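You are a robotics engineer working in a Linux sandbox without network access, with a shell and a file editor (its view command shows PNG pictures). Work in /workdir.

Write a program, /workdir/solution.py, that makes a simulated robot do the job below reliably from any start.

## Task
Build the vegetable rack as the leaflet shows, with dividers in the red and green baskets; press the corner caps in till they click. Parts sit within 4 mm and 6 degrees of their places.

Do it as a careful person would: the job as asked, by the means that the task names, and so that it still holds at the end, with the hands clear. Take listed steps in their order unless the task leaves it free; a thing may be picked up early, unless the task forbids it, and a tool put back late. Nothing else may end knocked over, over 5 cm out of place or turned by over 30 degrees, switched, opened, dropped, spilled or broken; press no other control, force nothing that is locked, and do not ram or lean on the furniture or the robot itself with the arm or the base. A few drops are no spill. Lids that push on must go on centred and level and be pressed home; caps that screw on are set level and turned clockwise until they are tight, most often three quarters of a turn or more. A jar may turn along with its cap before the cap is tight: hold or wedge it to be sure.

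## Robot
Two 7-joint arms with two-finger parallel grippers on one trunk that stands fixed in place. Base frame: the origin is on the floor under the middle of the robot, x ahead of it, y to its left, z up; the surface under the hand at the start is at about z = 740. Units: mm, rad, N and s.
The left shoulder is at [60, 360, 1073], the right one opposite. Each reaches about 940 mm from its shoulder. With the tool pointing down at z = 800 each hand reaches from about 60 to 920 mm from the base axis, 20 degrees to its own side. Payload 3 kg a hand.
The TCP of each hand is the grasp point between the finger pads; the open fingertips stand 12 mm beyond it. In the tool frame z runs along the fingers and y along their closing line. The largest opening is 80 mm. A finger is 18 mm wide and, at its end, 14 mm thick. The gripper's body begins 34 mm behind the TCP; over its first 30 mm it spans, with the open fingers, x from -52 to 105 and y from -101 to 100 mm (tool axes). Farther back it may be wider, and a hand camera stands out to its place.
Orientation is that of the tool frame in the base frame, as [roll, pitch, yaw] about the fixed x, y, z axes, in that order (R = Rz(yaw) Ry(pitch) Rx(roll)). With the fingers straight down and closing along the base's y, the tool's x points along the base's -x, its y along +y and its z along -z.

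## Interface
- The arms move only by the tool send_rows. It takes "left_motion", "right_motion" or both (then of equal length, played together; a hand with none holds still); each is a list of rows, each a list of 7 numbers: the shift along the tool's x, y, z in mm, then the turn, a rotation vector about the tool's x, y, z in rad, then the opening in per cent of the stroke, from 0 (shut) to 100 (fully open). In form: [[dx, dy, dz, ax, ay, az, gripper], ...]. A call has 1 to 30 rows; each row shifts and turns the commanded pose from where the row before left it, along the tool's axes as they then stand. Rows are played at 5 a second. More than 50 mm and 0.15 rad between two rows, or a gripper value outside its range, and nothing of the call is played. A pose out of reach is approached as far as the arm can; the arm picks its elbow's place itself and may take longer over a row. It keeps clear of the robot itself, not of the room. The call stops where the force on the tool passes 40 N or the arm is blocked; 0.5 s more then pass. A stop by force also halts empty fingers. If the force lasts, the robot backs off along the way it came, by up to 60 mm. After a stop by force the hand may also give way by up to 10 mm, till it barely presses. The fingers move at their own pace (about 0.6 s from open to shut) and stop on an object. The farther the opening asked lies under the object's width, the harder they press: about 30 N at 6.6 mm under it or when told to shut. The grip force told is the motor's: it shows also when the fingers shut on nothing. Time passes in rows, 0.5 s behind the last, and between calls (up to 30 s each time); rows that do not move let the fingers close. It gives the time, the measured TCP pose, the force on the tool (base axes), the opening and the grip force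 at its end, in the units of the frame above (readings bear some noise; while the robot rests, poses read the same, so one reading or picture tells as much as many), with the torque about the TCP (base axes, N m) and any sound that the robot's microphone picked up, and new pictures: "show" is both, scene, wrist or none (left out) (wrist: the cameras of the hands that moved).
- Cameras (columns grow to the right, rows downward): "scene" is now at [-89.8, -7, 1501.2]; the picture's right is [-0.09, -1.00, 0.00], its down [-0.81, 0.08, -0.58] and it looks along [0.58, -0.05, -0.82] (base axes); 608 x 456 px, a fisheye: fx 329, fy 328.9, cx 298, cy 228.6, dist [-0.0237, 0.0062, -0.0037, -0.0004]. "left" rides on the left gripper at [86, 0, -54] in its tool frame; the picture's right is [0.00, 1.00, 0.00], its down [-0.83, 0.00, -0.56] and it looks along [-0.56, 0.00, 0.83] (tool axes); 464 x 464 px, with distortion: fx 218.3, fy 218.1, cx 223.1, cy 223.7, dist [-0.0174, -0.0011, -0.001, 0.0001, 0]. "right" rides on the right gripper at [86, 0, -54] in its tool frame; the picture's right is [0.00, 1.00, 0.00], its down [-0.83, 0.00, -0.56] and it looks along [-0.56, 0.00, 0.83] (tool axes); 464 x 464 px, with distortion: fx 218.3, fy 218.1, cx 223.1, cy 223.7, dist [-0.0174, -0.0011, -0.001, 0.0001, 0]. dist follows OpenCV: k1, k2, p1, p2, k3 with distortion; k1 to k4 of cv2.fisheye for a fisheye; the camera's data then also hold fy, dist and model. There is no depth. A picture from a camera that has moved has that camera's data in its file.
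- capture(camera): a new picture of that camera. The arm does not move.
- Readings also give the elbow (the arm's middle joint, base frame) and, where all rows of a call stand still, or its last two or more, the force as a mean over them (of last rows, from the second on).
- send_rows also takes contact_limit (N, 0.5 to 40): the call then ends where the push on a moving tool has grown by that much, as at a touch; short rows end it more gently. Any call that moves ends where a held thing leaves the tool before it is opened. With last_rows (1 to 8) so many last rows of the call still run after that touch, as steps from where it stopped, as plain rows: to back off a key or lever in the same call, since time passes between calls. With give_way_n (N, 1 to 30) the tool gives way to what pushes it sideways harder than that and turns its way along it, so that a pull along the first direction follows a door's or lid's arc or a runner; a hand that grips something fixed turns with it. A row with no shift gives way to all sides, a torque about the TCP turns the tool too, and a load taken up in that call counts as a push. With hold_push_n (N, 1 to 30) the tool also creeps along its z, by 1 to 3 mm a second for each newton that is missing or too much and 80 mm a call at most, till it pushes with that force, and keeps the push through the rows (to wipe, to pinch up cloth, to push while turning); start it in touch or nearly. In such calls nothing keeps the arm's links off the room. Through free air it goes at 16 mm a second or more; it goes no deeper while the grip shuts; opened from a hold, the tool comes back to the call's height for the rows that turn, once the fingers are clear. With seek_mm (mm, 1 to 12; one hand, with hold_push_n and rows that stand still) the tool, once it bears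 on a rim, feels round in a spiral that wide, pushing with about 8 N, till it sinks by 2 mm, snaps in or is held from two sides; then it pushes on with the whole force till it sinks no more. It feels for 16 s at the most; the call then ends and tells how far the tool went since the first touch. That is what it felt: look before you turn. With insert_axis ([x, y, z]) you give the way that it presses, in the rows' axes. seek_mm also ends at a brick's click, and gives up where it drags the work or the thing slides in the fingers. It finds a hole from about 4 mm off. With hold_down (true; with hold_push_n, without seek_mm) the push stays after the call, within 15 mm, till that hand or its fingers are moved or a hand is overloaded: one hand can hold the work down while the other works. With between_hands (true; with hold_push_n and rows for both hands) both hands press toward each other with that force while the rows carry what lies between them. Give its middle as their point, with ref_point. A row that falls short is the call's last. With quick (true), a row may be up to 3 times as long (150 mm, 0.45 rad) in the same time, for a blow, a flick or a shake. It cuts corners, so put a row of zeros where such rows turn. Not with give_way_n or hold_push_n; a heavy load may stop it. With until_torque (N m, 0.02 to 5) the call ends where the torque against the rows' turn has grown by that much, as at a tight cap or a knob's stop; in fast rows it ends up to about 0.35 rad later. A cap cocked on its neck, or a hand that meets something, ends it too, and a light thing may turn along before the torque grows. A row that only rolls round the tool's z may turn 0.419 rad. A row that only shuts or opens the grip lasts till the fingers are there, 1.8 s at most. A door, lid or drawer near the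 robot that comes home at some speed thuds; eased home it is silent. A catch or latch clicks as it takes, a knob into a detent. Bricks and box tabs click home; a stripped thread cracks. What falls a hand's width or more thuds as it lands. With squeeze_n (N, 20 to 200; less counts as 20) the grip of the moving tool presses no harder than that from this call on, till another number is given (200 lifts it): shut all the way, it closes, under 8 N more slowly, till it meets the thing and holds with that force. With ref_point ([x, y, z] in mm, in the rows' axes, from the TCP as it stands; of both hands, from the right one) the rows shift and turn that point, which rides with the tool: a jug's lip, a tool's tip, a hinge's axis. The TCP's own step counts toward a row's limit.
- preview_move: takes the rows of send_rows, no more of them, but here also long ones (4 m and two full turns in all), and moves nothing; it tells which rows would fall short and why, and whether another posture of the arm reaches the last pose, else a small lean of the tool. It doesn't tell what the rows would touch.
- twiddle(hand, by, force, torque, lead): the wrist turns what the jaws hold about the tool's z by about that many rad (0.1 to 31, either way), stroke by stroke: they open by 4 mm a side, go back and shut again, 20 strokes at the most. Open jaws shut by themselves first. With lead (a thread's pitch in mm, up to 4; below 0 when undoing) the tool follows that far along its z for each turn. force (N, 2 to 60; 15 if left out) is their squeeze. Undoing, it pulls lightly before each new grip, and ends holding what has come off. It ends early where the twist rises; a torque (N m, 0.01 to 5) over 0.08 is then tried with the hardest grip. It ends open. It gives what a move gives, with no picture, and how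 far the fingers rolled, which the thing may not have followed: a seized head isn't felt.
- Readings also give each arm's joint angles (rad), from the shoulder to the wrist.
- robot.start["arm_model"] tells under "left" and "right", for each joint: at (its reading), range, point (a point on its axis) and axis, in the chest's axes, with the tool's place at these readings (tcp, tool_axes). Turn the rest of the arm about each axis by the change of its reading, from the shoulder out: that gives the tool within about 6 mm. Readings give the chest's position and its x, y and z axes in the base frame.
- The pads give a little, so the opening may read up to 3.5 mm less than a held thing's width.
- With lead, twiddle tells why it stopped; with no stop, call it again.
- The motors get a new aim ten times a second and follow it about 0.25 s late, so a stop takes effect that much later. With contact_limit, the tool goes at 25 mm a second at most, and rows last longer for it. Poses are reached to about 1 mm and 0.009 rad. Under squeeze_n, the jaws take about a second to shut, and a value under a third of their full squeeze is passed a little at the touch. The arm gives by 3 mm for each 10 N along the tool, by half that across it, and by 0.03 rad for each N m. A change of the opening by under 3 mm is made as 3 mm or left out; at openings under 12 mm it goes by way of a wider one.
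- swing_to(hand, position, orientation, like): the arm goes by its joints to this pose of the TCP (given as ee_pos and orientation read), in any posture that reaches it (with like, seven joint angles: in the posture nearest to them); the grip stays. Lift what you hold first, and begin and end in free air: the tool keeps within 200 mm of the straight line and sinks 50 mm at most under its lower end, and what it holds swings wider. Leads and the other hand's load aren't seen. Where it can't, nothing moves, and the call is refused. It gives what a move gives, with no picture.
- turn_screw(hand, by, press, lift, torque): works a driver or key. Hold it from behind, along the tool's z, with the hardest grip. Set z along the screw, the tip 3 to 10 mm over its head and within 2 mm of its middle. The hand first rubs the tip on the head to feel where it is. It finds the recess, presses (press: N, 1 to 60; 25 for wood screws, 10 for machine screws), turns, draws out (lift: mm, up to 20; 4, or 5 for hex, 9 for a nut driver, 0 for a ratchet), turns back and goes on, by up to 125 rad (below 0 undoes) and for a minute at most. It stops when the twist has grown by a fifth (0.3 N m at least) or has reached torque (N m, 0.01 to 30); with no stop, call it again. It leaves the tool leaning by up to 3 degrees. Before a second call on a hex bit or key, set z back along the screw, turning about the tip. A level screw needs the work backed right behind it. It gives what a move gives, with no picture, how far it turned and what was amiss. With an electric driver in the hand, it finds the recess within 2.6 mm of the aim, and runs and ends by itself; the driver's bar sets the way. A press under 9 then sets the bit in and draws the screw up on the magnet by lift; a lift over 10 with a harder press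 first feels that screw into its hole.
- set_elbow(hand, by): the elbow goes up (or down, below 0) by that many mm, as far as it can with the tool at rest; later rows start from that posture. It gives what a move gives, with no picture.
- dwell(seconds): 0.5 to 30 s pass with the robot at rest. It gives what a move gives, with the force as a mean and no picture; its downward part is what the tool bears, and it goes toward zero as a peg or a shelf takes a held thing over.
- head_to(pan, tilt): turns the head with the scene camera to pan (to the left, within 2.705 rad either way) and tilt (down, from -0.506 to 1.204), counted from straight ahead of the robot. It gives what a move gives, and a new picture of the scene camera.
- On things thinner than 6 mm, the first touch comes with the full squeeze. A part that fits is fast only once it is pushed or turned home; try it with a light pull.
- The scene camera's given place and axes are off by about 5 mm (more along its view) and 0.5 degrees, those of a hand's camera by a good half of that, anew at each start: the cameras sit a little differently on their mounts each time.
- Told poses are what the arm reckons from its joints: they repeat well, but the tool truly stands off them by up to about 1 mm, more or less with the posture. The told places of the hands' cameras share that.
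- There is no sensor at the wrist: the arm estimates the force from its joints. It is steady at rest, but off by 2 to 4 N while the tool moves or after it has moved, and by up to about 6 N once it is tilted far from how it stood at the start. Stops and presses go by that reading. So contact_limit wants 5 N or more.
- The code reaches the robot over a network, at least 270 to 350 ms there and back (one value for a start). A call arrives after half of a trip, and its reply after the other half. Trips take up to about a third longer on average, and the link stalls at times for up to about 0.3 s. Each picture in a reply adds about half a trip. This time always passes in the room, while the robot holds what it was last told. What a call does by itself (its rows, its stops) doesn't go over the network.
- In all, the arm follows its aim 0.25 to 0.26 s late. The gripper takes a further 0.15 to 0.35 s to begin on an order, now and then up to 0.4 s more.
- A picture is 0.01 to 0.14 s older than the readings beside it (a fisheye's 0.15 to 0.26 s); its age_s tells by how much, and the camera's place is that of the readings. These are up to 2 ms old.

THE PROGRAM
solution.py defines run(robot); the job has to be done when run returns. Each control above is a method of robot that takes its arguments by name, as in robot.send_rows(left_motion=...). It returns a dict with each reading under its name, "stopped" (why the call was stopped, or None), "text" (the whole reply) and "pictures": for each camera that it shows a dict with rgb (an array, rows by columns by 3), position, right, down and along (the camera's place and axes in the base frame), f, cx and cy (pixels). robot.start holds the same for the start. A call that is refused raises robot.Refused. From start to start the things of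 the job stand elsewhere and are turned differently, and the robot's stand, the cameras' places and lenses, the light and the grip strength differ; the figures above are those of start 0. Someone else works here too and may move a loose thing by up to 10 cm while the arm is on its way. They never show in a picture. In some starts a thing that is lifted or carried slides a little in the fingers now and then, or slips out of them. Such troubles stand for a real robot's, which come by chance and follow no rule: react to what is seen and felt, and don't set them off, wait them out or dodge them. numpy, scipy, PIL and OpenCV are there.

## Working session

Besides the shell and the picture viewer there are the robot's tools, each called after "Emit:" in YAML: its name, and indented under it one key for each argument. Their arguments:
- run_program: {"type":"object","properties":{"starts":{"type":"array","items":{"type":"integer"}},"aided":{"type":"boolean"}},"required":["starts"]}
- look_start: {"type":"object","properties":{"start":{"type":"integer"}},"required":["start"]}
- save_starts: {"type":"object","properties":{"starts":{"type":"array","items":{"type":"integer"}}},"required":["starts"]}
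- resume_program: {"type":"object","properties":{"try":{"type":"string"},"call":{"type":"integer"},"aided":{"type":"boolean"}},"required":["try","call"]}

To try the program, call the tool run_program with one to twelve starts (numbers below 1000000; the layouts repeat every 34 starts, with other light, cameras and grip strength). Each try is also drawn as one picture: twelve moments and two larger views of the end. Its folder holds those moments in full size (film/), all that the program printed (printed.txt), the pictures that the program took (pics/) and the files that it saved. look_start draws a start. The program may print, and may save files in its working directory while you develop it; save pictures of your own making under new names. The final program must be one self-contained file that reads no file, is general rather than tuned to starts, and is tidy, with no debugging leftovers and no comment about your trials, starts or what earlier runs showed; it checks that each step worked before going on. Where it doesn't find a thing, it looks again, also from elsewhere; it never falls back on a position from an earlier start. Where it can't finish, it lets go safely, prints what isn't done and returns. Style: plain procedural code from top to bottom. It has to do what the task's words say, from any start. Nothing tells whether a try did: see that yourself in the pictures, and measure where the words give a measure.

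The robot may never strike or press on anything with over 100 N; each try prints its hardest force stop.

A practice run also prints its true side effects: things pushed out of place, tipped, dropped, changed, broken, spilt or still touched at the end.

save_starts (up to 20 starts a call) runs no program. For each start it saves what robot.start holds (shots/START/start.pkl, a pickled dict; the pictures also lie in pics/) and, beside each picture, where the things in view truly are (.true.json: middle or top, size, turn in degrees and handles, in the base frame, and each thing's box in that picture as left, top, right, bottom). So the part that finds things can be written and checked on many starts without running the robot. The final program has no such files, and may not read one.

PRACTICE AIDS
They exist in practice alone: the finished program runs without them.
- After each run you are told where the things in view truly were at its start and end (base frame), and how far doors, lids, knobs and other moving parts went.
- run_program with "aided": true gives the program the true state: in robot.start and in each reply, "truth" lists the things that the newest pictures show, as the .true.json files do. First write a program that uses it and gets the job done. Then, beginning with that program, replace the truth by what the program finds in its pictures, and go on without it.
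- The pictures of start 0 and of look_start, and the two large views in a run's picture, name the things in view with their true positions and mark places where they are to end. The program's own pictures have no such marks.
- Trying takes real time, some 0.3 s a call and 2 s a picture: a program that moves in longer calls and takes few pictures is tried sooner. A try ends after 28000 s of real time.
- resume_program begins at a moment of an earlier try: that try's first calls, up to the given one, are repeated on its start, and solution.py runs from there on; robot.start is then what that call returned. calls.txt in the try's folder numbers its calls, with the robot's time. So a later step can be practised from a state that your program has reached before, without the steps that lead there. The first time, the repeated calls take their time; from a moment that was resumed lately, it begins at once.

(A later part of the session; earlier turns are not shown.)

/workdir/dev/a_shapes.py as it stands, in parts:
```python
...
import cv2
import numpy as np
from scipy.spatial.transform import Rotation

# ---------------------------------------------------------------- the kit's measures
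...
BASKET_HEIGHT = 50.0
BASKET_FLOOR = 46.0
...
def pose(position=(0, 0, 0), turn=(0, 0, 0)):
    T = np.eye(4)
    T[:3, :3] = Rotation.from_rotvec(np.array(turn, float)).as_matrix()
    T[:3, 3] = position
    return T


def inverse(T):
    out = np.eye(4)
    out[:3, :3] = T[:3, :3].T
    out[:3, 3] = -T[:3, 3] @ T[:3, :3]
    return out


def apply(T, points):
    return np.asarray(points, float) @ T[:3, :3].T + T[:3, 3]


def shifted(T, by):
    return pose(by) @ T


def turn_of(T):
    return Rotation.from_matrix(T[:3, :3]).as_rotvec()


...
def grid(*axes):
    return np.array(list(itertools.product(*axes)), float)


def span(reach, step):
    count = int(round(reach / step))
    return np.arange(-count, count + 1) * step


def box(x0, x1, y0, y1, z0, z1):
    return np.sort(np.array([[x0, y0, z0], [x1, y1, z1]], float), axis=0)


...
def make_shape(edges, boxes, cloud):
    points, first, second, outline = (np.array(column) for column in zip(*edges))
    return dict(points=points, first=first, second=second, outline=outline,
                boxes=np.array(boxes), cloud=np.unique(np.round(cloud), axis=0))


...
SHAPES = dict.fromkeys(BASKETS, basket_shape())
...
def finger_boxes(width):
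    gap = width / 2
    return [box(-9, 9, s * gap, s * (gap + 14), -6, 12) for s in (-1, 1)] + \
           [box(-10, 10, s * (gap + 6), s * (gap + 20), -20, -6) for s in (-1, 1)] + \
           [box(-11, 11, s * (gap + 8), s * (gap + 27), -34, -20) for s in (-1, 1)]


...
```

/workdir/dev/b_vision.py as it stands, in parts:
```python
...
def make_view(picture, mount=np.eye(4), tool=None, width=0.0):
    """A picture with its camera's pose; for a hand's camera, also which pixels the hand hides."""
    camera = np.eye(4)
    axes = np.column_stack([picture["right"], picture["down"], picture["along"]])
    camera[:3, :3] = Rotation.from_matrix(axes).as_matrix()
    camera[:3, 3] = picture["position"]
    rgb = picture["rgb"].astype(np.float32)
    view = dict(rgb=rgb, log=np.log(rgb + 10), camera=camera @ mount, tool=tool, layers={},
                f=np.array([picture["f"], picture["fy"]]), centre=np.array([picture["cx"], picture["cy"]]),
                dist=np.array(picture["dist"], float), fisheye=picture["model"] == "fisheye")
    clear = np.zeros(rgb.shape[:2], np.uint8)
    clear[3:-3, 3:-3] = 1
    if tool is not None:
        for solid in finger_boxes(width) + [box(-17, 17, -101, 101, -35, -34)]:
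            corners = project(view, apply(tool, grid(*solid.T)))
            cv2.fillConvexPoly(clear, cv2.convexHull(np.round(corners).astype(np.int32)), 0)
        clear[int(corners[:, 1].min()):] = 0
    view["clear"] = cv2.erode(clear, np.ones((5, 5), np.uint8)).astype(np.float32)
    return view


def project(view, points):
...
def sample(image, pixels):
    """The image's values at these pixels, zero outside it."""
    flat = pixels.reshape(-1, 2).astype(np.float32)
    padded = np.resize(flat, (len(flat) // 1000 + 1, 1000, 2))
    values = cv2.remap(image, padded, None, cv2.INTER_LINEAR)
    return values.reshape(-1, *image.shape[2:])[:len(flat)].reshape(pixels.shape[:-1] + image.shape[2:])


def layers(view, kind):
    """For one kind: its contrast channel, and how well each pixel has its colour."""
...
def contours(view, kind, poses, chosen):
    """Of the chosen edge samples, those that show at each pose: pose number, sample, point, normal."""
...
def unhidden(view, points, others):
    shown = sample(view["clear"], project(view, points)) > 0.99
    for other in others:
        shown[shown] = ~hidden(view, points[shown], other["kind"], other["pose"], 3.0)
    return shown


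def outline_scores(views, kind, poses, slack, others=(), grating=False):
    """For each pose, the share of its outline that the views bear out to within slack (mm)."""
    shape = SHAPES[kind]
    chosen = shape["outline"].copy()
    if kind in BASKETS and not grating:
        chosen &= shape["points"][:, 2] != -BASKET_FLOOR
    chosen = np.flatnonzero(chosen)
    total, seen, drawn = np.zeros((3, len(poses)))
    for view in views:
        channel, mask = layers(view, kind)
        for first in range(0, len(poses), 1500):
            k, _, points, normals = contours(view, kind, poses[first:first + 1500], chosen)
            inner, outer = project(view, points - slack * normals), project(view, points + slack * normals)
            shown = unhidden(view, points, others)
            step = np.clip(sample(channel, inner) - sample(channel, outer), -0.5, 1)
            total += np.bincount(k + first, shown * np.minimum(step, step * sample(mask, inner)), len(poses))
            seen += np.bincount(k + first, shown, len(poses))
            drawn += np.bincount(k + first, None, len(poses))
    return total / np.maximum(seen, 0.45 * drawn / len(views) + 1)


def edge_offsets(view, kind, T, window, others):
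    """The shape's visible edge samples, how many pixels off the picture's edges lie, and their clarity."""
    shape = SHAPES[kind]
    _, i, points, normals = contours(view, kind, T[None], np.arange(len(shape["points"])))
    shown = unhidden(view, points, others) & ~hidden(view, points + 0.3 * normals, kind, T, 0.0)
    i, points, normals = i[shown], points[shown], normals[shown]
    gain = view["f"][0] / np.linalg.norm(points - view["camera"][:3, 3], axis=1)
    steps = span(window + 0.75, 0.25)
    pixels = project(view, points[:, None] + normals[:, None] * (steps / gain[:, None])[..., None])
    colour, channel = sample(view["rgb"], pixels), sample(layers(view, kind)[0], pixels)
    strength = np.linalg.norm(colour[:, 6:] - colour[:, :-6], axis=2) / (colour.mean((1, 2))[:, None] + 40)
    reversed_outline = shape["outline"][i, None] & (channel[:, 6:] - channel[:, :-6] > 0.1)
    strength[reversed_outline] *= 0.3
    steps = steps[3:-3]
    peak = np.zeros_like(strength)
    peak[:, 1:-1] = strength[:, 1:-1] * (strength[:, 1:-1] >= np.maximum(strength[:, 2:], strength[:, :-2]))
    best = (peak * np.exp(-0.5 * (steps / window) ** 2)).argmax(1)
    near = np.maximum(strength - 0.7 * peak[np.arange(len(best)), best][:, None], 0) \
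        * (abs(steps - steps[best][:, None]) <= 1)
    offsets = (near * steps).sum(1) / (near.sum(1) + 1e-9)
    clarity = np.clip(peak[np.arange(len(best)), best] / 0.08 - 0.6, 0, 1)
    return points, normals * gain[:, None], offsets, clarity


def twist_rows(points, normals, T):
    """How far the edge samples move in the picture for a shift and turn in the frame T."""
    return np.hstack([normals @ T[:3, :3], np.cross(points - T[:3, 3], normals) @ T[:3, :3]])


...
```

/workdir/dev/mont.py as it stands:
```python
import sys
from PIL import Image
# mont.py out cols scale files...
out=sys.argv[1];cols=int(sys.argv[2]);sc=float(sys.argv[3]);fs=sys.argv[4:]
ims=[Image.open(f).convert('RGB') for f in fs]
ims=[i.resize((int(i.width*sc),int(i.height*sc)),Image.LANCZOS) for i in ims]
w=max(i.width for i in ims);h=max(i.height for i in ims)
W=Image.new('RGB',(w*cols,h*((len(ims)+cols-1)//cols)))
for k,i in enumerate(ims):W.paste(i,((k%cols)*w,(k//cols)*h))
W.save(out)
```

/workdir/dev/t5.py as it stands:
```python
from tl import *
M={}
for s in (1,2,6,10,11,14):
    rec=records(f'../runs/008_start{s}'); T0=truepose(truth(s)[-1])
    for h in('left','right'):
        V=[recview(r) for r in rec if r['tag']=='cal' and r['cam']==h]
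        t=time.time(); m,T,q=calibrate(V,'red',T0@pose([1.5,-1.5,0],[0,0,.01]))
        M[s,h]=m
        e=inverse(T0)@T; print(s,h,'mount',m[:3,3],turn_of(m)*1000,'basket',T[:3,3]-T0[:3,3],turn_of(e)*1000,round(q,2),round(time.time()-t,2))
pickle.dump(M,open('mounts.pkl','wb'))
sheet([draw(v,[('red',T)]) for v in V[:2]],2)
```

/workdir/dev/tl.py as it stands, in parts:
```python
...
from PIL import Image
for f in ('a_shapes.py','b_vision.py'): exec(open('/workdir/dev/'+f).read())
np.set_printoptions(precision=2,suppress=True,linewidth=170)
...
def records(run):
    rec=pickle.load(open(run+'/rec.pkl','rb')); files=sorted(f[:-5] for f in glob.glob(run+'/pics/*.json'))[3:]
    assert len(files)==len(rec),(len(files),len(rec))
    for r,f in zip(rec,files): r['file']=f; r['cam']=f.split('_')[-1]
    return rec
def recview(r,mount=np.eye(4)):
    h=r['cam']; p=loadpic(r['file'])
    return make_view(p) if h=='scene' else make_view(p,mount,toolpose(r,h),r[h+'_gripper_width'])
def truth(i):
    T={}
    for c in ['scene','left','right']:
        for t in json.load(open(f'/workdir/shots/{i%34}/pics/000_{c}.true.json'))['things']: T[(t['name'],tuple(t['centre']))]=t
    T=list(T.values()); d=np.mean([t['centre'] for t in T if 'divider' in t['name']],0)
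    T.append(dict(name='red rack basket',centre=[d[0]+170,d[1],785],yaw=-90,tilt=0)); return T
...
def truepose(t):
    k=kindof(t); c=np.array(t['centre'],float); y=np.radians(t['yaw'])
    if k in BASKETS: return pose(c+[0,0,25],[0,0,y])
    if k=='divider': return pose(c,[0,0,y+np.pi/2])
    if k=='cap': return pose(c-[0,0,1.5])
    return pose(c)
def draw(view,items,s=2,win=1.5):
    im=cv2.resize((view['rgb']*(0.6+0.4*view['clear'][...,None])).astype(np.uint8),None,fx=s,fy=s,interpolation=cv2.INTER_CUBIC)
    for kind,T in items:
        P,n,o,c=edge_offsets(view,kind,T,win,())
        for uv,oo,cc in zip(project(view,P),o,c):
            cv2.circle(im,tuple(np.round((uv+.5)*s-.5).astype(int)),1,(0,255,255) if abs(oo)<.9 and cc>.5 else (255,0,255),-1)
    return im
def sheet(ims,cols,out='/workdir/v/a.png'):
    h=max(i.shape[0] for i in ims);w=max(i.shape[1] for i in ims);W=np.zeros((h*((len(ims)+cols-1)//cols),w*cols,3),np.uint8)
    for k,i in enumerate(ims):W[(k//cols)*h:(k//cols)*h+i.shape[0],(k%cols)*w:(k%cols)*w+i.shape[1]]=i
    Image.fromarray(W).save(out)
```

```bash
cd /workdir; ls runs runs/008_start14 | head -80; cd dev; python3 t5.py; python3 - <<'E'
from tl import *
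rec=records('../runs/008_start14')
for r in rec: print(r['tag'],r['cam'],os.path.basename(r['file']),end=' | ')
E
```

```text
runs:
003_start8
004_start0
005_start0
006_start0
007_start0
008_start1
008_start10
008_start11
008_start14
008_start2
008_start6

runs/008_start14:
calls.txt
film
film.png
log.txt
pics
printed.txt
rec.pkl
solution.py
1 left mount [-1.46 -1.25  1.34] [ 1.12 -6.27 -1.98] basket [-3.17 -2.3   0.13] [-0.82  1.21 -3.28] 0.5 0.09
1 right mount [-1.85 -0.88 -2.28] [ 6.51 -3.4  -3.16] basket [ 0.27 -5.44 -0.33] [ 0.97  0.78 -1.55] 0.41 0.08
2 left mount [ 0.98 -1.72 -0.76] [ 1.48 -2.91 -1.16] basket [-0.18 -0.57 -0.46] [ 0.7  -0.36 -4.07] 0.93 0.09
2 right mount [0.11 0.46 0.58] [1.63 3.52 5.47] basket [ 0.99 -1.03  0.34] [-0.95 -2.25 -7.62] 0.77 0.08
6 left mount [-1.07  0.21  2.42] [10.83  1.09  0.63] basket [-0.55 -0.36  0.13] [ 0.07 -1.75  4.33] 0.42 0.08
6 right mount [-0.08 -1.26 -0.21] [-2.1  -4.18 -1.39] basket [ 1.04 -0.94 -1.14] [-0.41  0.47 -7.17] 0.8 0.08
10 left mount [ 0.58 -0.4  -6.21] [ 0.68  5.62 -0.15] basket [-0.64  0.38 -0.64] [-1.52 -0.07 -0.68] 0.94 0.08
10 right mount [-0.45  0.44 -1.59] [-14.5    1.45  -0.6 ] basket [ 0.96 -0.95 -0.8 ] [-3.41  0.81  3.7 ] 0.6 0.08
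11 left mount [-1.96  0.78 -0.49] [-1.11 -2.84  1.59] basket [-1.84 -2.28  0.38] [-1.34  0.64  4.49] 0.6 0.08
11 right mount [ 1.01 -2.47 -1.59] [-1.22  0.9  -0.18] basket [-2.81 -1.26 -0.36] [-1.52  0.15 -3.39] 0.53 0.08
14 left mount [-1.06 -0.86 -1.37] [ 7.26 -2.09 -0.19] basket [-0.02 -0.01 -0.05] [-1.   -2.45 -1.72] 0.79 0.08
14 right mount [1.3  1.28 1.45] [-4.91  1.61  0.93] basket [-0.71  0.25 -0.62] [-0.77 -0.71 -2.64] 0.9 0.08
scene scene 006_scene | over left 007_left | cal left 008_left | cal left 009_left | cal left 011_left | over right 015_right | cal right 016_right | cal right 018_right | cal right 019_right | pre divider right 023_right | hover divider right 031_right | pre divider right 037_right | hover divider right 045_right | pre post right 051_right | hover post right 059_right | pre post right 066_right | hover post right 074_right | pre post left 084_left | hover post left 091_left | pre post left 097_left | hover post left 105_left | pre yellow left 111_left | hover yellow left 117_left | after yellow left 120_left | pre post left 123_left | hover post left 130_left | pre post left 136_left | hover post left 143_left | pre post right 151_right | hover post right 157_right | pre post right 163_right | hover post right 170_right | pre green right 176_right | hover green right 181_right | after green right 185_right | pre divider right 187_right | hover divider right 194_right | pre divider right 199_right | hover divider right 206_right | pre cap left 215_left | hover cap left 224_left | 
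```

View /workdir/start0/pics/000_scene.png

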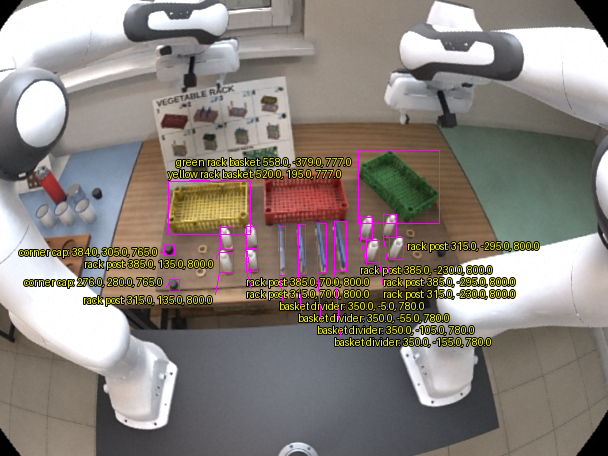

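```bash
cd /workdir/runs/008_start14/pics; python3 ../../../dev/mont.py /workdir/v/a.png 4 0.9 006_scene.png 007_left.png 008_left.png 009_left.png 023_right.png 031_right.png 051_right.png 059_right.png 111_left.png 117_left.png 215_left.png 224_left.png
```

```text
(no output)
```

View /workdir/v/a.png

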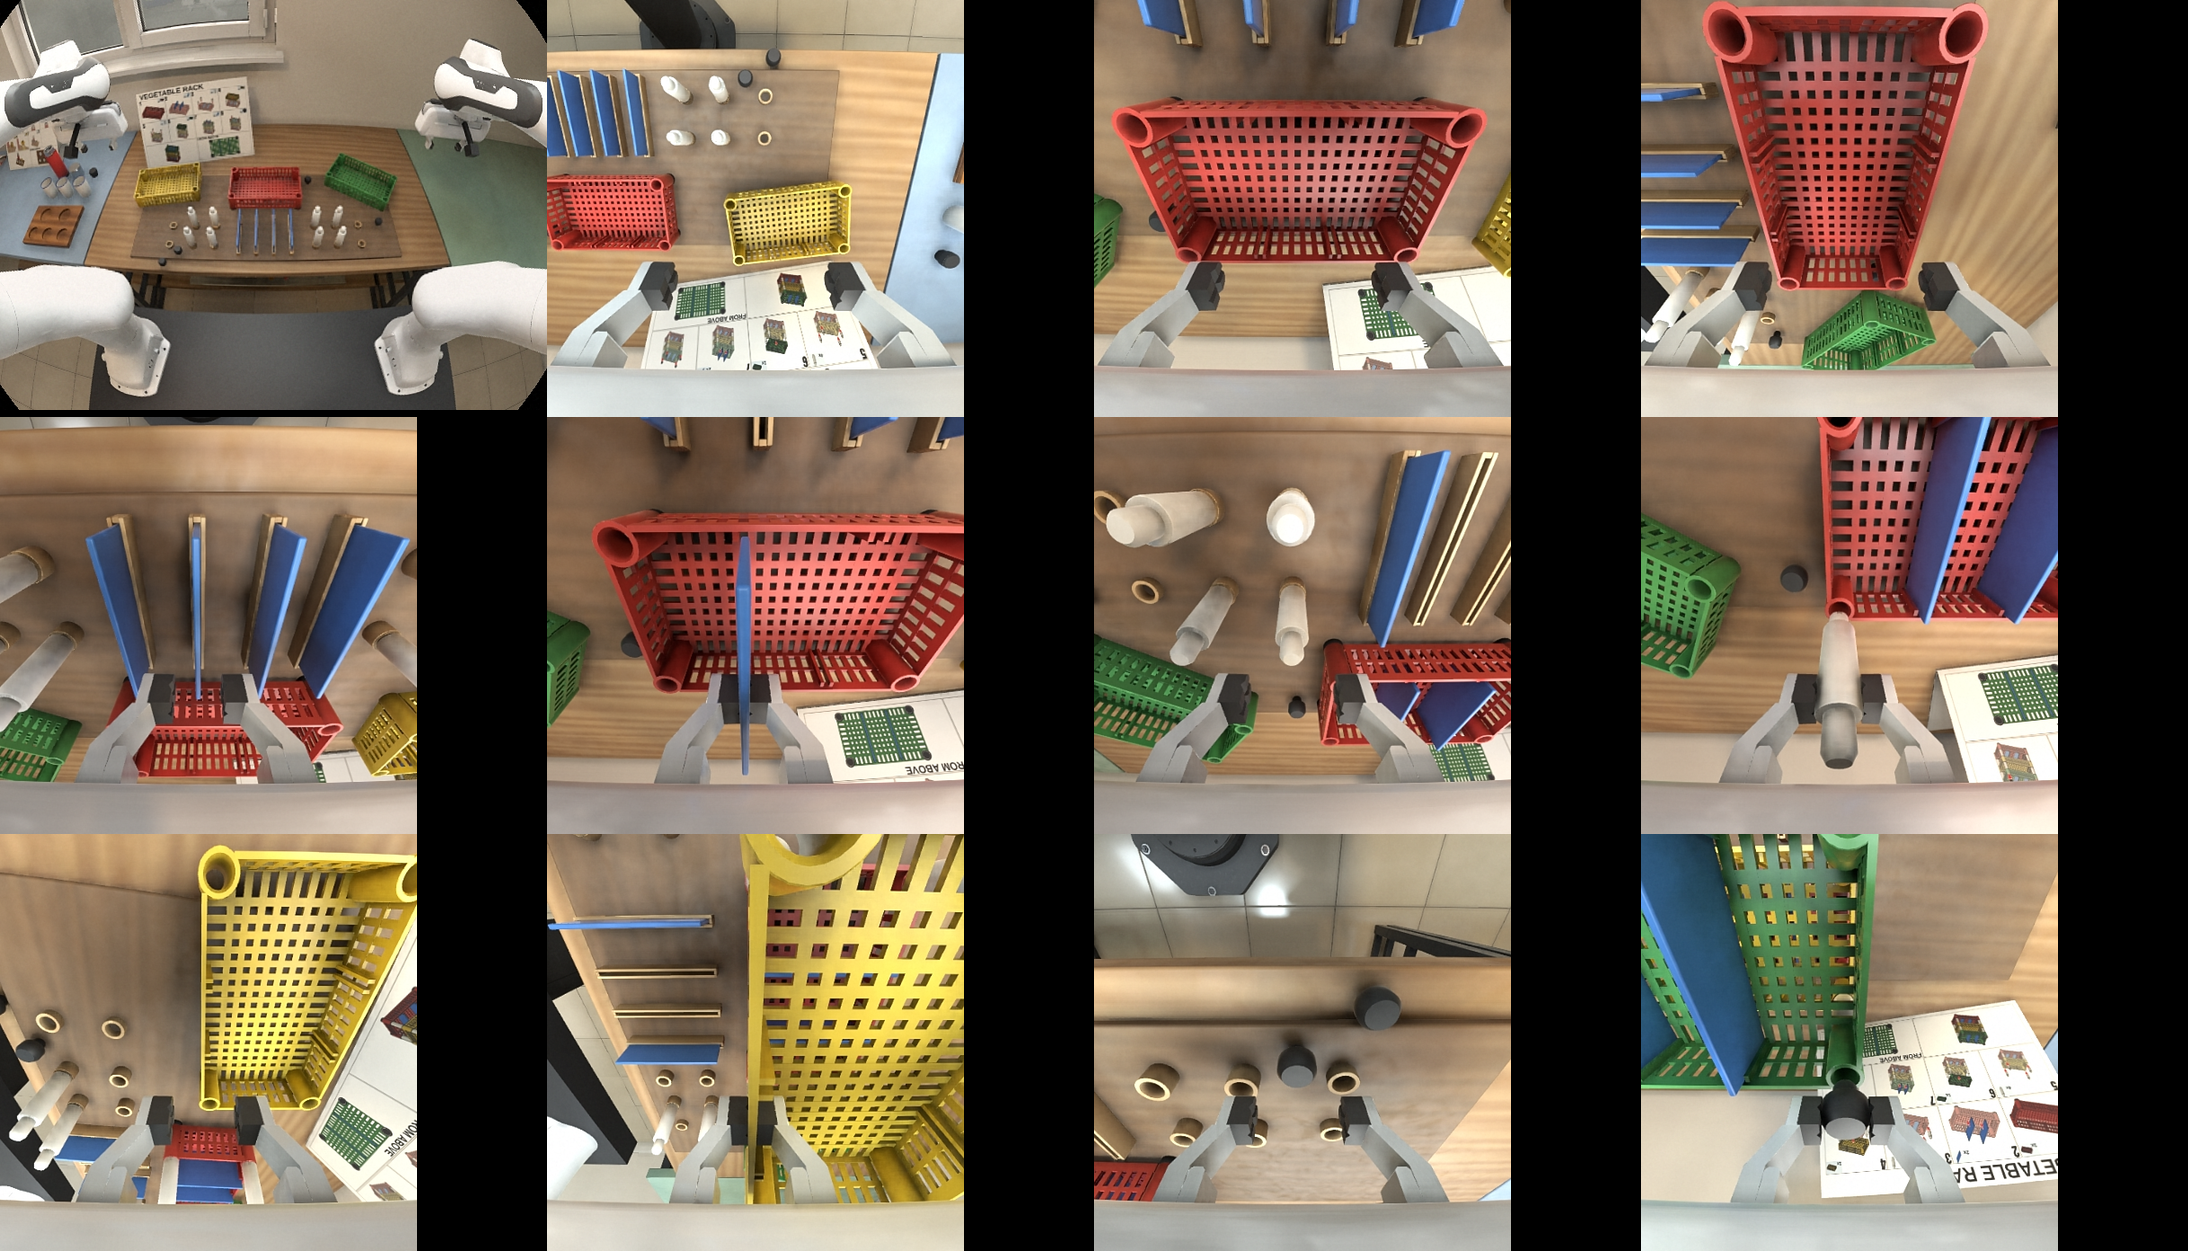

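```bash
cd /workdir/dev; python3 - <<'E'
s=open('a_shapes.py').read()
s=s.replace('''import numpy as np
from scipy''','''import numpy as np
from scipy.optimize import least_squares
from scipy''')
s=s.replace('''    return dict(points=points, first=first, second=second, outline=outline,
                boxes=np.array(boxes), cloud=np.unique(np.round(cloud), axis=0))''','''    return dict(points=points, first=first, second=second, outline=outline, boxes=np.array(boxes),
                cloud=np.unique(np.round(cloud), axis=0), radius=np.linalg.norm(points, axis=1).max())''')
s=s.replace('''    return [box(-9, 9, s * gap, s * (gap + 14), -6, 12) for s in (-1, 1)] + \\
           [box(-10, 10, s * (gap + 6), s * (gap + 20), -20, -6) for s in (-1, 1)] + \\
           [box(-11, 11, s * (gap + 8), s * (gap + 27), -34, -20) for s in (-1, 1)]''','''    tiers = ((9, 0, 14, -8, 12), (10, 8, 22, -20, -8), (11, 13, 29, -34, -20))
    return [box(-half, half, s * (gap + inner), s * (gap + outer), z0, z1)
            for half, inner, outer, z0, z1 in tiers for s in (-1, 1)]''')
open('a_shapes.py','w').write(s)
s=open('b_vision.py').read()
a=s.index('def outline_scores'); b=s.index('def edge_offsets')
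s=s[:a]+'''def outline_scores(views, kind, poses, slack, others=(), stride=1):
    """For each pose, the share of its outline that the views bear out to within slack (mm)."""
    shape = SHAPES[kind]
    chosen = np.flatnonzero(shape["outline"] & ((shape["points"][:, 2] != -BASKET_FLOOR) | (slack < 2.5)))[::stride]
    total, seen, drawn = np.zeros((3, len(poses)))
    for view, first in itertools.product(views, range(0, len(poses), 1500)):
        channel, mask = layers(view, kind)
        k, _, points, normals = contours(view, kind, poses[first:first + 1500], chosen)
        inner, outer = project(view, points - slack * normals), project(view, points + slack * normals)
        shown = unhidden(view, points, others) & (sample(view["clear"], outer) > 0.5)
        step = np.clip(sample(channel, inner) - sample(channel, outer), -0.5, 1)
        total += np.bincount(k + first, shown * np.minimum(step, step * sample(mask, inner)), len(poses))
        seen += np.bincount(k + first, shown, len(poses))
        drawn += np.bincount(k + first, None, len(poses))
    return total / np.maximum(seen, 0.3 * drawn / len(views) + 1)


'''+s[b:]
a=s.index('def twist_rows')
s=s[:a]+'''def varied(T, moves, axes):
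    """T shifted along and turned about the given axes by each of the moves."""
    poses = np.tile(T, (len(moves), 1, 1))
    poses[:, :3, :3] = Rotation.from_rotvec(moves[:, 3:] @ axes.T).as_matrix() @ T[:3, :3]
    poses[:, :3, 3] += moves[:, :3] @ axes.T
    return poses


def refine(views, kind, T, freedom, others, axes):
    """Fit the pose to the pictures' edges. Returns it and the share of edge samples that agree."""
    gone = np.zeros(6)
    for window in (3, 2.5, 2, 1.5, 1.5):
        points, normals, offsets, clarity = (
            np.concatenate(column) for column in zip(*[edge_offsets(v, kind, T, window, others) for v in views]))
        rows = np.hstack([normals @ axes, np.cross(points - T[:3, 3], normals) @ axes])
        step = np.zeros(6)
        for scale in (window, window / 2, window / 3):
            weights = clarity / (1 + ((offsets - rows @ step) / scale) ** 2) ** 2 / (0.5 + window / 2) ** 2
            step = np.linalg.solve((rows.T * weights) @ rows + np.diag(freedom ** -2.0),
                                   (rows.T * weights) @ offsets - gone * freedom ** -2.0)
        T = varied(T, step[None], axes)[0]
        gone += step
    return T, (clarity * (abs(offsets) < 0.9)).sum() / max(len(offsets), 40)


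def fit(views, kind, T, freedom, others=(), axes=np.eye(3)):
    """The best pose near T, and its quality. Freedom is how far off T may be along and about the axes."""
    freedom = np.array(freedom, float)
    lever = np.repeat([1, SHAPES[kind]["radius"]], 3)
    reach = freedom * lever
    for step in (3.0, 1.5, 0.75):
        poses = varied(T, grid(*[span(r, step) if r > 2 else [0] for r in reach]) / lever, axes)
        scores = outline_scores(views, kind, poses, max(step, 1.0), others, 3 if len(poses) > 500 else 1)
        T = poses[scores.argmax()]
        reach = np.minimum(reach, max(step, 2.01) if step > 2 else 2.01)
    T, agreement = refine(views, kind, T, freedom / 2, others, axes)
    return T, agreement, outline_scores(views, kind, T[None], 1.5, others)[0]


def calibrate(views, fits):
    """From one basket's apparent pose in several views: the camera's true mount, and the basket's pose."""
    corners = grid((-100, 100), (-60, 60), (-BASKET_HEIGHT, 0))
    doubt = np.array([3, 3, 3, 0.006, 0.006, 0.006, 10, 10, 1, 0.003, 0.003, 0.1])

    def misfit(change):
        mount, basket = pose(*change[:6].reshape(2, 3)), fits[0] @ pose(*change[6:].reshape(2, 3))
        errors = [project(dict(view, camera=view["camera"] @ mount), apply(basket, corners))
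                  - project(view, apply(T, corners)) for view, T in zip(views, fits)]
        return np.append(errors, change / doubt)

    change = least_squares(misfit, np.zeros(12), x_scale=doubt).x
    return pose(*change[:6].reshape(2, 3)), fits[0] @ pose(*change[6:].reshape(2, 3))


'''
open('b_vision.py','w').write(s)
E
cat > t6.py <<'E'
from tl import *
rng=np.random.default_rng(0)
for s in (1,2,6,10,11,14):
    rec=records(f'../runs/008_start{s}'); T0=truepose(truth(s)[-1])
    for h in('left','right'):
        V=[recview(r) for r in rec if r['tag']=='cal' and r['cam']==h]
        for v in V:
            t=time.time(); T,a,o=fit([v],'red',T0@pose([*rng.uniform(-4,4,2),0],[0,0,rng.uniform(-.03,.03)]),[12,12,6,.012,.012,.05])
            print(s,h,T[:3,3]-T0[:3,3],turn_of(T@inverse(T0))*1000,round(a,2),round(o,2),round(time.time()-t,2))
E
python3 t6.py
```

```text
1 left [-2.78  0.58  1.75] [ 4.7  -0.74 -1.8 ] 0.93 0.59 0.27
1 left [-0.73  8.68  1.6 ] [-1.08  0.96 -1.44] 0.61 0.35 0.2
1 left [-1.6   0.31  2.34] [ 5.69  2.04 -4.99] 0.98 0.88 0.19
1 right [ 3.07  3.31 -0.57] [ 4.55 -7.21 -1.98] 0.92 0.45 0.19
1 right [-2.23 -2.58 -1.23] [ 4.84 -0.41 -1.57] 0.56 0.43 0.19
1 right [ 2.45  2.91 -2.41] [ 1.97 -3.73 -3.47] 0.93 0.74 0.17
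2 left [ 1.78 -1.03  0.06] [ 1.43 -2.11 -3.69] 0.93 0.49 0.19
2 left [4.44 0.13 2.91] [ 8.36 -3.16 -8.84] 0.43 0.45 0.18
2 left [ 2.04 -0.92 -0.9 ] [ 1.15 -1.24 -5.53] 0.97 0.71 0.17
2 right [ 0.29 -2.03  1.49] [ 2.46  0.88 -2.02] 0.82 0.45 0.17
2 right [ 3.66 -5.83 -2.24] [-0.06  0.52 -3.39] 0.51 0.49 0.17
2 right [ 3.26 -1.66 -3.13] [-0.36  6.5  -6.19] 0.67 0.4 0.17
6 left [1.42 0.5  3.  ] [-12.02   2.62  -4.53] 0.76 0.37 0.42
6 left [-0.72  4.17  1.21] [-4.04  0.13 -3.2 ] 0.5 0.5 0.21
6 left [2.8  0.16 3.85] [ 0.75  0.34 -4.24] 0.96 0.56 0.16
6 right [ 1.95 -0.42 -2.48] [-7.97  1.86 -7.02] 0.8 0.46 0.17
6 right [ 2.05  5.96 -4.25] [-2.87  4.9  -6.64] 0.62 0.37 0.18
6 right [ 4.74  0.19 -5.55] [  0.94   5.76 -10.38] 0.71 0.44 0.16
10 left [ 3.37 -7.09 -6.2 ] [-1.08 -0.82 -1.71] 0.52 0.29 0.18
10 left [-2.02 -3.34 -6.21] [-3.37  0.18 -5.99] 0.7 0.33 0.16
10 left [ 1.07 -0.99 -7.85] [2.4  1.66 5.61] 0.75 0.37 0.16
10 right [-3.1   0.2  -4.16] [-13.36   2.67  -0.32] 0.78 0.4 0.18
10 right [ 1.04 -8.91 -2.36] [ 1.32  0.57 -1.39] 0.59 0.52 0.17
10 right [-4.02 -1.84 -3.28] [-1.41  5.19 -0.47] 0.71 0.34 0.17
11 left [-2.04 -0.08 -3.04] [-10.99   3.96   6.55] 0.77 0.33 0.18
11 left [ 0.22  9.98 -0.85] [ 0.07 -1.28  6.83] 0.59 0.41 0.19
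11 left [-3.17 -0.49 -1.62] [-3.82  0.93  8.21] 0.71 0.4 0.16
11 right [ 3.4  -8.64 -0.73] [ 0.3  -0.92 -3.48] 0.52 0.3 0.18
11 right [ 0.02 -3.   -3.53] [ 2.71  0.48 -7.96] 0.53 0.52 0.17
11 right [ 3.01 -2.85 -2.34] [-1.33 -4.12 -3.36] 0.78 0.18 0.16
14 left [2.39 1.6  0.02] [-1.53 -4.61 -1.14] 0.94 0.43 0.17
14 left [ 0.45 -2.27 -1.83] [-8.09 -2.47 -1.21] 0.69 0.22 0.16
14 left [ 4.61  0.6  -4.01] [-1.46  8.38  0.07] 0.63 0.59 0.16
14 right [-3.13 -2.11 -1.88] [-7.75 -0.85 -2.3 ] 0.79 0.45 0.16
14 right [-0.83 -1.56 -3.7 ] [-2.19 -3.06 -4.35] 0.69 0.28 0.17
14 right [-2.69 -1.12  0.39] [-0.13  2.32 -0.24] 0.74 0.45 0.16
```

```bash
cd /workdir/dev; cat > t7.py <<'E'
from tl import *
rng=np.random.default_rng(0)
s=1;rec=records(f'../runs/008_start{s}'); T0=truepose(truth(s)[-1])
V=[recview(r) for r in rec if r['tag']=='cal' and r['cam']=='left']
ims=[]
for v in V[:2]:
    T,a,o=fit([v],'red',T0,[12,12,6,.012,.012,.05]);print(T[:3,3]-T0[:3,3],a,o)
    ims.append(draw(v,[('red',T)]))
sheet(ims,2)
E
python3 t7.py
```

```text
[-2.79  0.58  1.75] 0.92853975 0.5913536885033356
[-2.52  9.72  4.44] 0.5318455 0.34179242930169834
```

View /workdir/v/a.png

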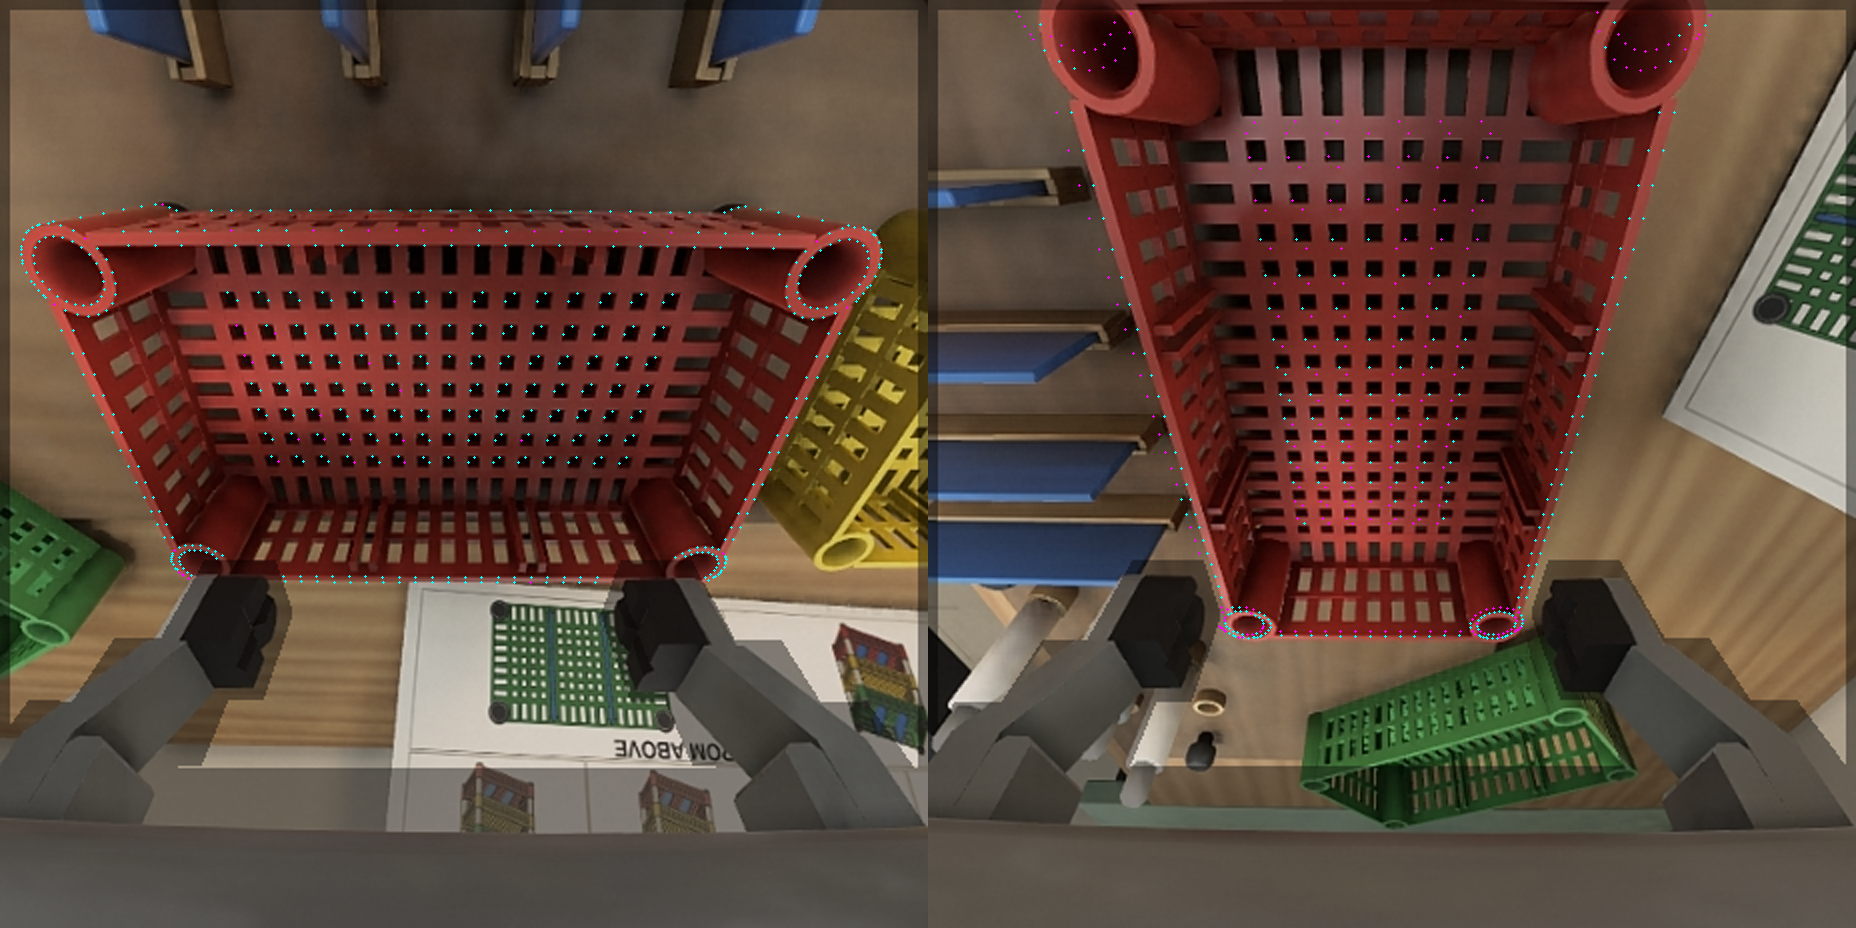

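```bash
cd /workdir/dev; python3 - <<'E'
s=open('b_vision.py').read()
s=s.replace('''        for solid in finger_boxes(width) + [box(-17, 17, -101, 101, -35, -34)]:''','''        for solid in finger_boxes(width):''')
s=s.replace('''        clear[int(corners[:, 1].min()):] = 0''','''        clear[int(project(view, apply(tool, [17, 0, -34]))[1]):] = 0''')
a=s.index('def fit('); b=s.index('def calibrate')
s=s[:a]+'''def fit(views, kind, T, freedom, others=(), axes=np.eye(3), tries=8):
    """The best pose near T, and its quality. Freedom is how far off T may be along and about the axes."""
    freedom = np.array(freedom, float)
    lever = np.repeat([1, SHAPES[kind]["radius"]], 3)
    moves = grid(*[span(reach, 2.5) if reach > 2 else [0] for reach in freedom * lever])
    poses = varied(T, moves / lever, axes)
    scores = outline_scores(views, kind, poses, 2.0, others, 3 if len(poses) > 500 else 1)
    results = []
    while len(results) < tries and scores.max() > 0:
        best = scores.argmax()
        results.append(refine(views, kind, poses[best], freedom / 2, others, axes))
        scores[abs(moves - moves[best]).max(1) < 3] = 0
    return max(results, key=lambda result: result[1], default=(T, 0.0))


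'''+s[b:]
open('b_vision.py','w').write(s)
E
sed -i 's/T,a,o=fit/T,a=fit/; s/,round(o,2)//' t6.py; python3 t6.py
```

```text
1 left [-2.78  0.61  1.76] [ 4.47 -0.98 -1.66] 0.94 0.39
1 left [-1.02  2.06  1.53] [ 1.9  -6.72 -1.1 ] 0.96 0.28
1 left [-1.6   0.32  2.34] [ 5.62  2.01 -5.  ] 0.98 0.3
1 right [ 3.07  3.3  -0.56] [ 4.63 -7.26 -1.98] 0.92 0.3
1 right [-1.83  5.21 -3.19] [ -4.34  -0.6  -17.36] 0.6 0.28
1 right [ 2.44  2.86 -2.4 ] [ 2.26 -3.82 -3.83] 0.98 0.28
2 left [ 1.78 -1.09  0.07] [ 1.86 -2.11 -3.59] 0.93 0.28
2 left [ 1.05 -8.99 -3.57] [ 1.43 -1.5  -3.78] 0.62 0.39
2 left [ 2.03 -0.91 -0.89] [ 1.09 -1.3  -5.52] 0.98 0.27
2 right [ 0.28 -1.77  1.53] [ 0.76  1.03 -2.39] 0.87 0.3
2 right [ 3.71  5.   -2.29] [-2.45  0.21 -4.2 ] 0.62 0.27
2 right [ 0.74 -1.77  1.17] [-1.85  0.49 -4.03] 0.94 0.28
6 left [1.82 0.72 1.24] [ 0.52 -2.99 -1.28] 0.73 0.29
6 left [ 0.9  -4.15  3.83] [ 5.88 -0.1  -3.87] 0.66 0.28
6 left [2.8  0.15 3.85] [ 0.77  0.37 -4.24] 0.96 0.29
6 right [ 1.88 -0.35 -1.95] [-4.38  1.62 -6.88] 0.77 0.32
6 right [ 1.31  1.18 -2.8 ] [ -9.55   2.73 -13.88] 0.67 0.3
6 right [ 2.3   0.06 -1.24] [ 3.34  1.14 -7.65] 0.94 0.28
10 left [ 3.25 -0.91 -5.66] [-3.27  1.42 -3.31] 0.94 0.35
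10 left [-2.2  -3.57 -5.44] [-0.79  5.8  -4.5 ] 0.95 0.29
10 left [ 0.5  -1.65 -6.69] [-2.17 -0.31 -1.61] 0.95 0.27
10 right [-3.1   0.13 -3.94] [-11.3    0.71   0.1 ] 0.79 0.28
10 right [ 1.09 -8.87 -2.38] [ 0.72  2.03 -1.76] 0.6 0.28
10 right [-3.37 -0.14 -0.76] [-1.44  4.11 -0.55] 0.89 0.26
11 left [ 4.83 -1.04 -3.09] [-2.55  5.47  6.7 ] 0.56 0.28
11 left [ 0.31  2.69 -0.94] [2.77 0.24 6.65] 0.75 0.31
11 left [-2.58  0.49  0.7 ] [2.15 2.49 6.16] 0.93 0.3
11 right [ 3.62 -2.93 -1.6 ] [-8.93 -2.55 -4.66] 0.79 0.29
11 right [ 1.61 -1.21 -0.59] [-3.53 -2.4  -5.66] 0.65 0.28
11 right [ 3.07 -2.38 -1.84] [-0.15  0.97 -3.46] 0.9 0.28
14 left [2.39 1.59 0.01] [-1.47 -4.59 -1.1 ] 0.94 0.38
14 left [ 1.53 -2.6   0.12] [-6.11  0.07 -2.47] 0.92 0.29
14 left [ 2.22  1.41 -0.92] [-0.67 -3.08 -2.43] 0.98 0.28
14 right [-3.39 -1.48 -0.58] [-0.96  5.26 -2.13] 0.94 0.31
14 right [ 0.87 -8.87 -0.51] [-0.54  0.6  -4.48] 0.64 0.36
14 right [-2.72 -1.41  0.71] [-0.55  3.74 -1.58] 0.93 0.28
```

```bash
cd /workdir/dev; cat > t7.py <<'E'
from tl import *
s=14;rec=records(f'../runs/008_start{s}'); T0=truepose(truth(s)[-1])
V=[recview(r) for r in rec if r['tag']=='cal' and r['cam']=='right']
v=V[1]
best=max([refine([v],'red',shifted(T0,[x,y,0]),np.array([6,6,3,.006,.006,.02]),(),np.eye(3)) for x in(-2,0,2) for y in(-4,-2,0,2,4)],key=lambda r:r[1])
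T=best[0];print(T[:3,3]-T0[:3,3],best[1])
for slack in(1,2,3):
    print(slack,outline_scores([v],'red',np.array([shifted(T,[0,y,0]) for y in range(-14,15)]),slack))
print([round(refine([v],'red',shifted(T,[0,y,0]),np.array([6,6,3,.006,.006,.02]),(),np.eye(3))[1],2) for y in range(-6,7)])
ch,m=layers(v,'red')
sheet([draw(v,[('red',T)]),cv2.resize(np.dstack([np.clip(ch*50,0,255),m*100,m*0]).astype(np.uint8),None,fx=2,fy=2)],2)
E
python3 t7.py
```

```text
[ 0.86 -2.22 -0.7 ] 0.905725
1 [ 0.15 -0.08 -0.09  0.09  0.18  0.01  0.14  0.39  0.53  0.31  0.28  0.18  0.26  0.01  0.03  0.16  0.25  0.07  0.2   0.43  0.51  0.24  0.18  0.08  0.11 -0.1  -0.08  0.09
  0.18]
2 [ 0.04  0.19  0.32  0.18  0.01  0.29  0.38  0.37  0.49  0.64  0.51  0.27  0.11  0.26  0.37  0.26  0.13  0.41  0.46  0.36  0.45  0.57  0.43  0.16 -0.    0.15  0.22  0.12
  0.03]
3 [0.62 0.65 0.66 0.62 0.66 0.77 0.85 0.84 0.84 0.86 0.89 0.92 0.94 0.95 0.96 0.94 0.92 0.88 0.88 0.85 0.75 0.67 0.63 0.55 0.52 0.48 0.45 0.44 0.43]
[np.float32(0.6), np.float32(0.59), np.float32(0.6), np.float32(0.88), np.float32(0.9), np.float32(0.9), np.float32(0.89), np.float32(0.89), np.float32(0.89), np.float32(0.91), np.float32(0.59), np.float32(0.58), np.float32(0.58)]
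```

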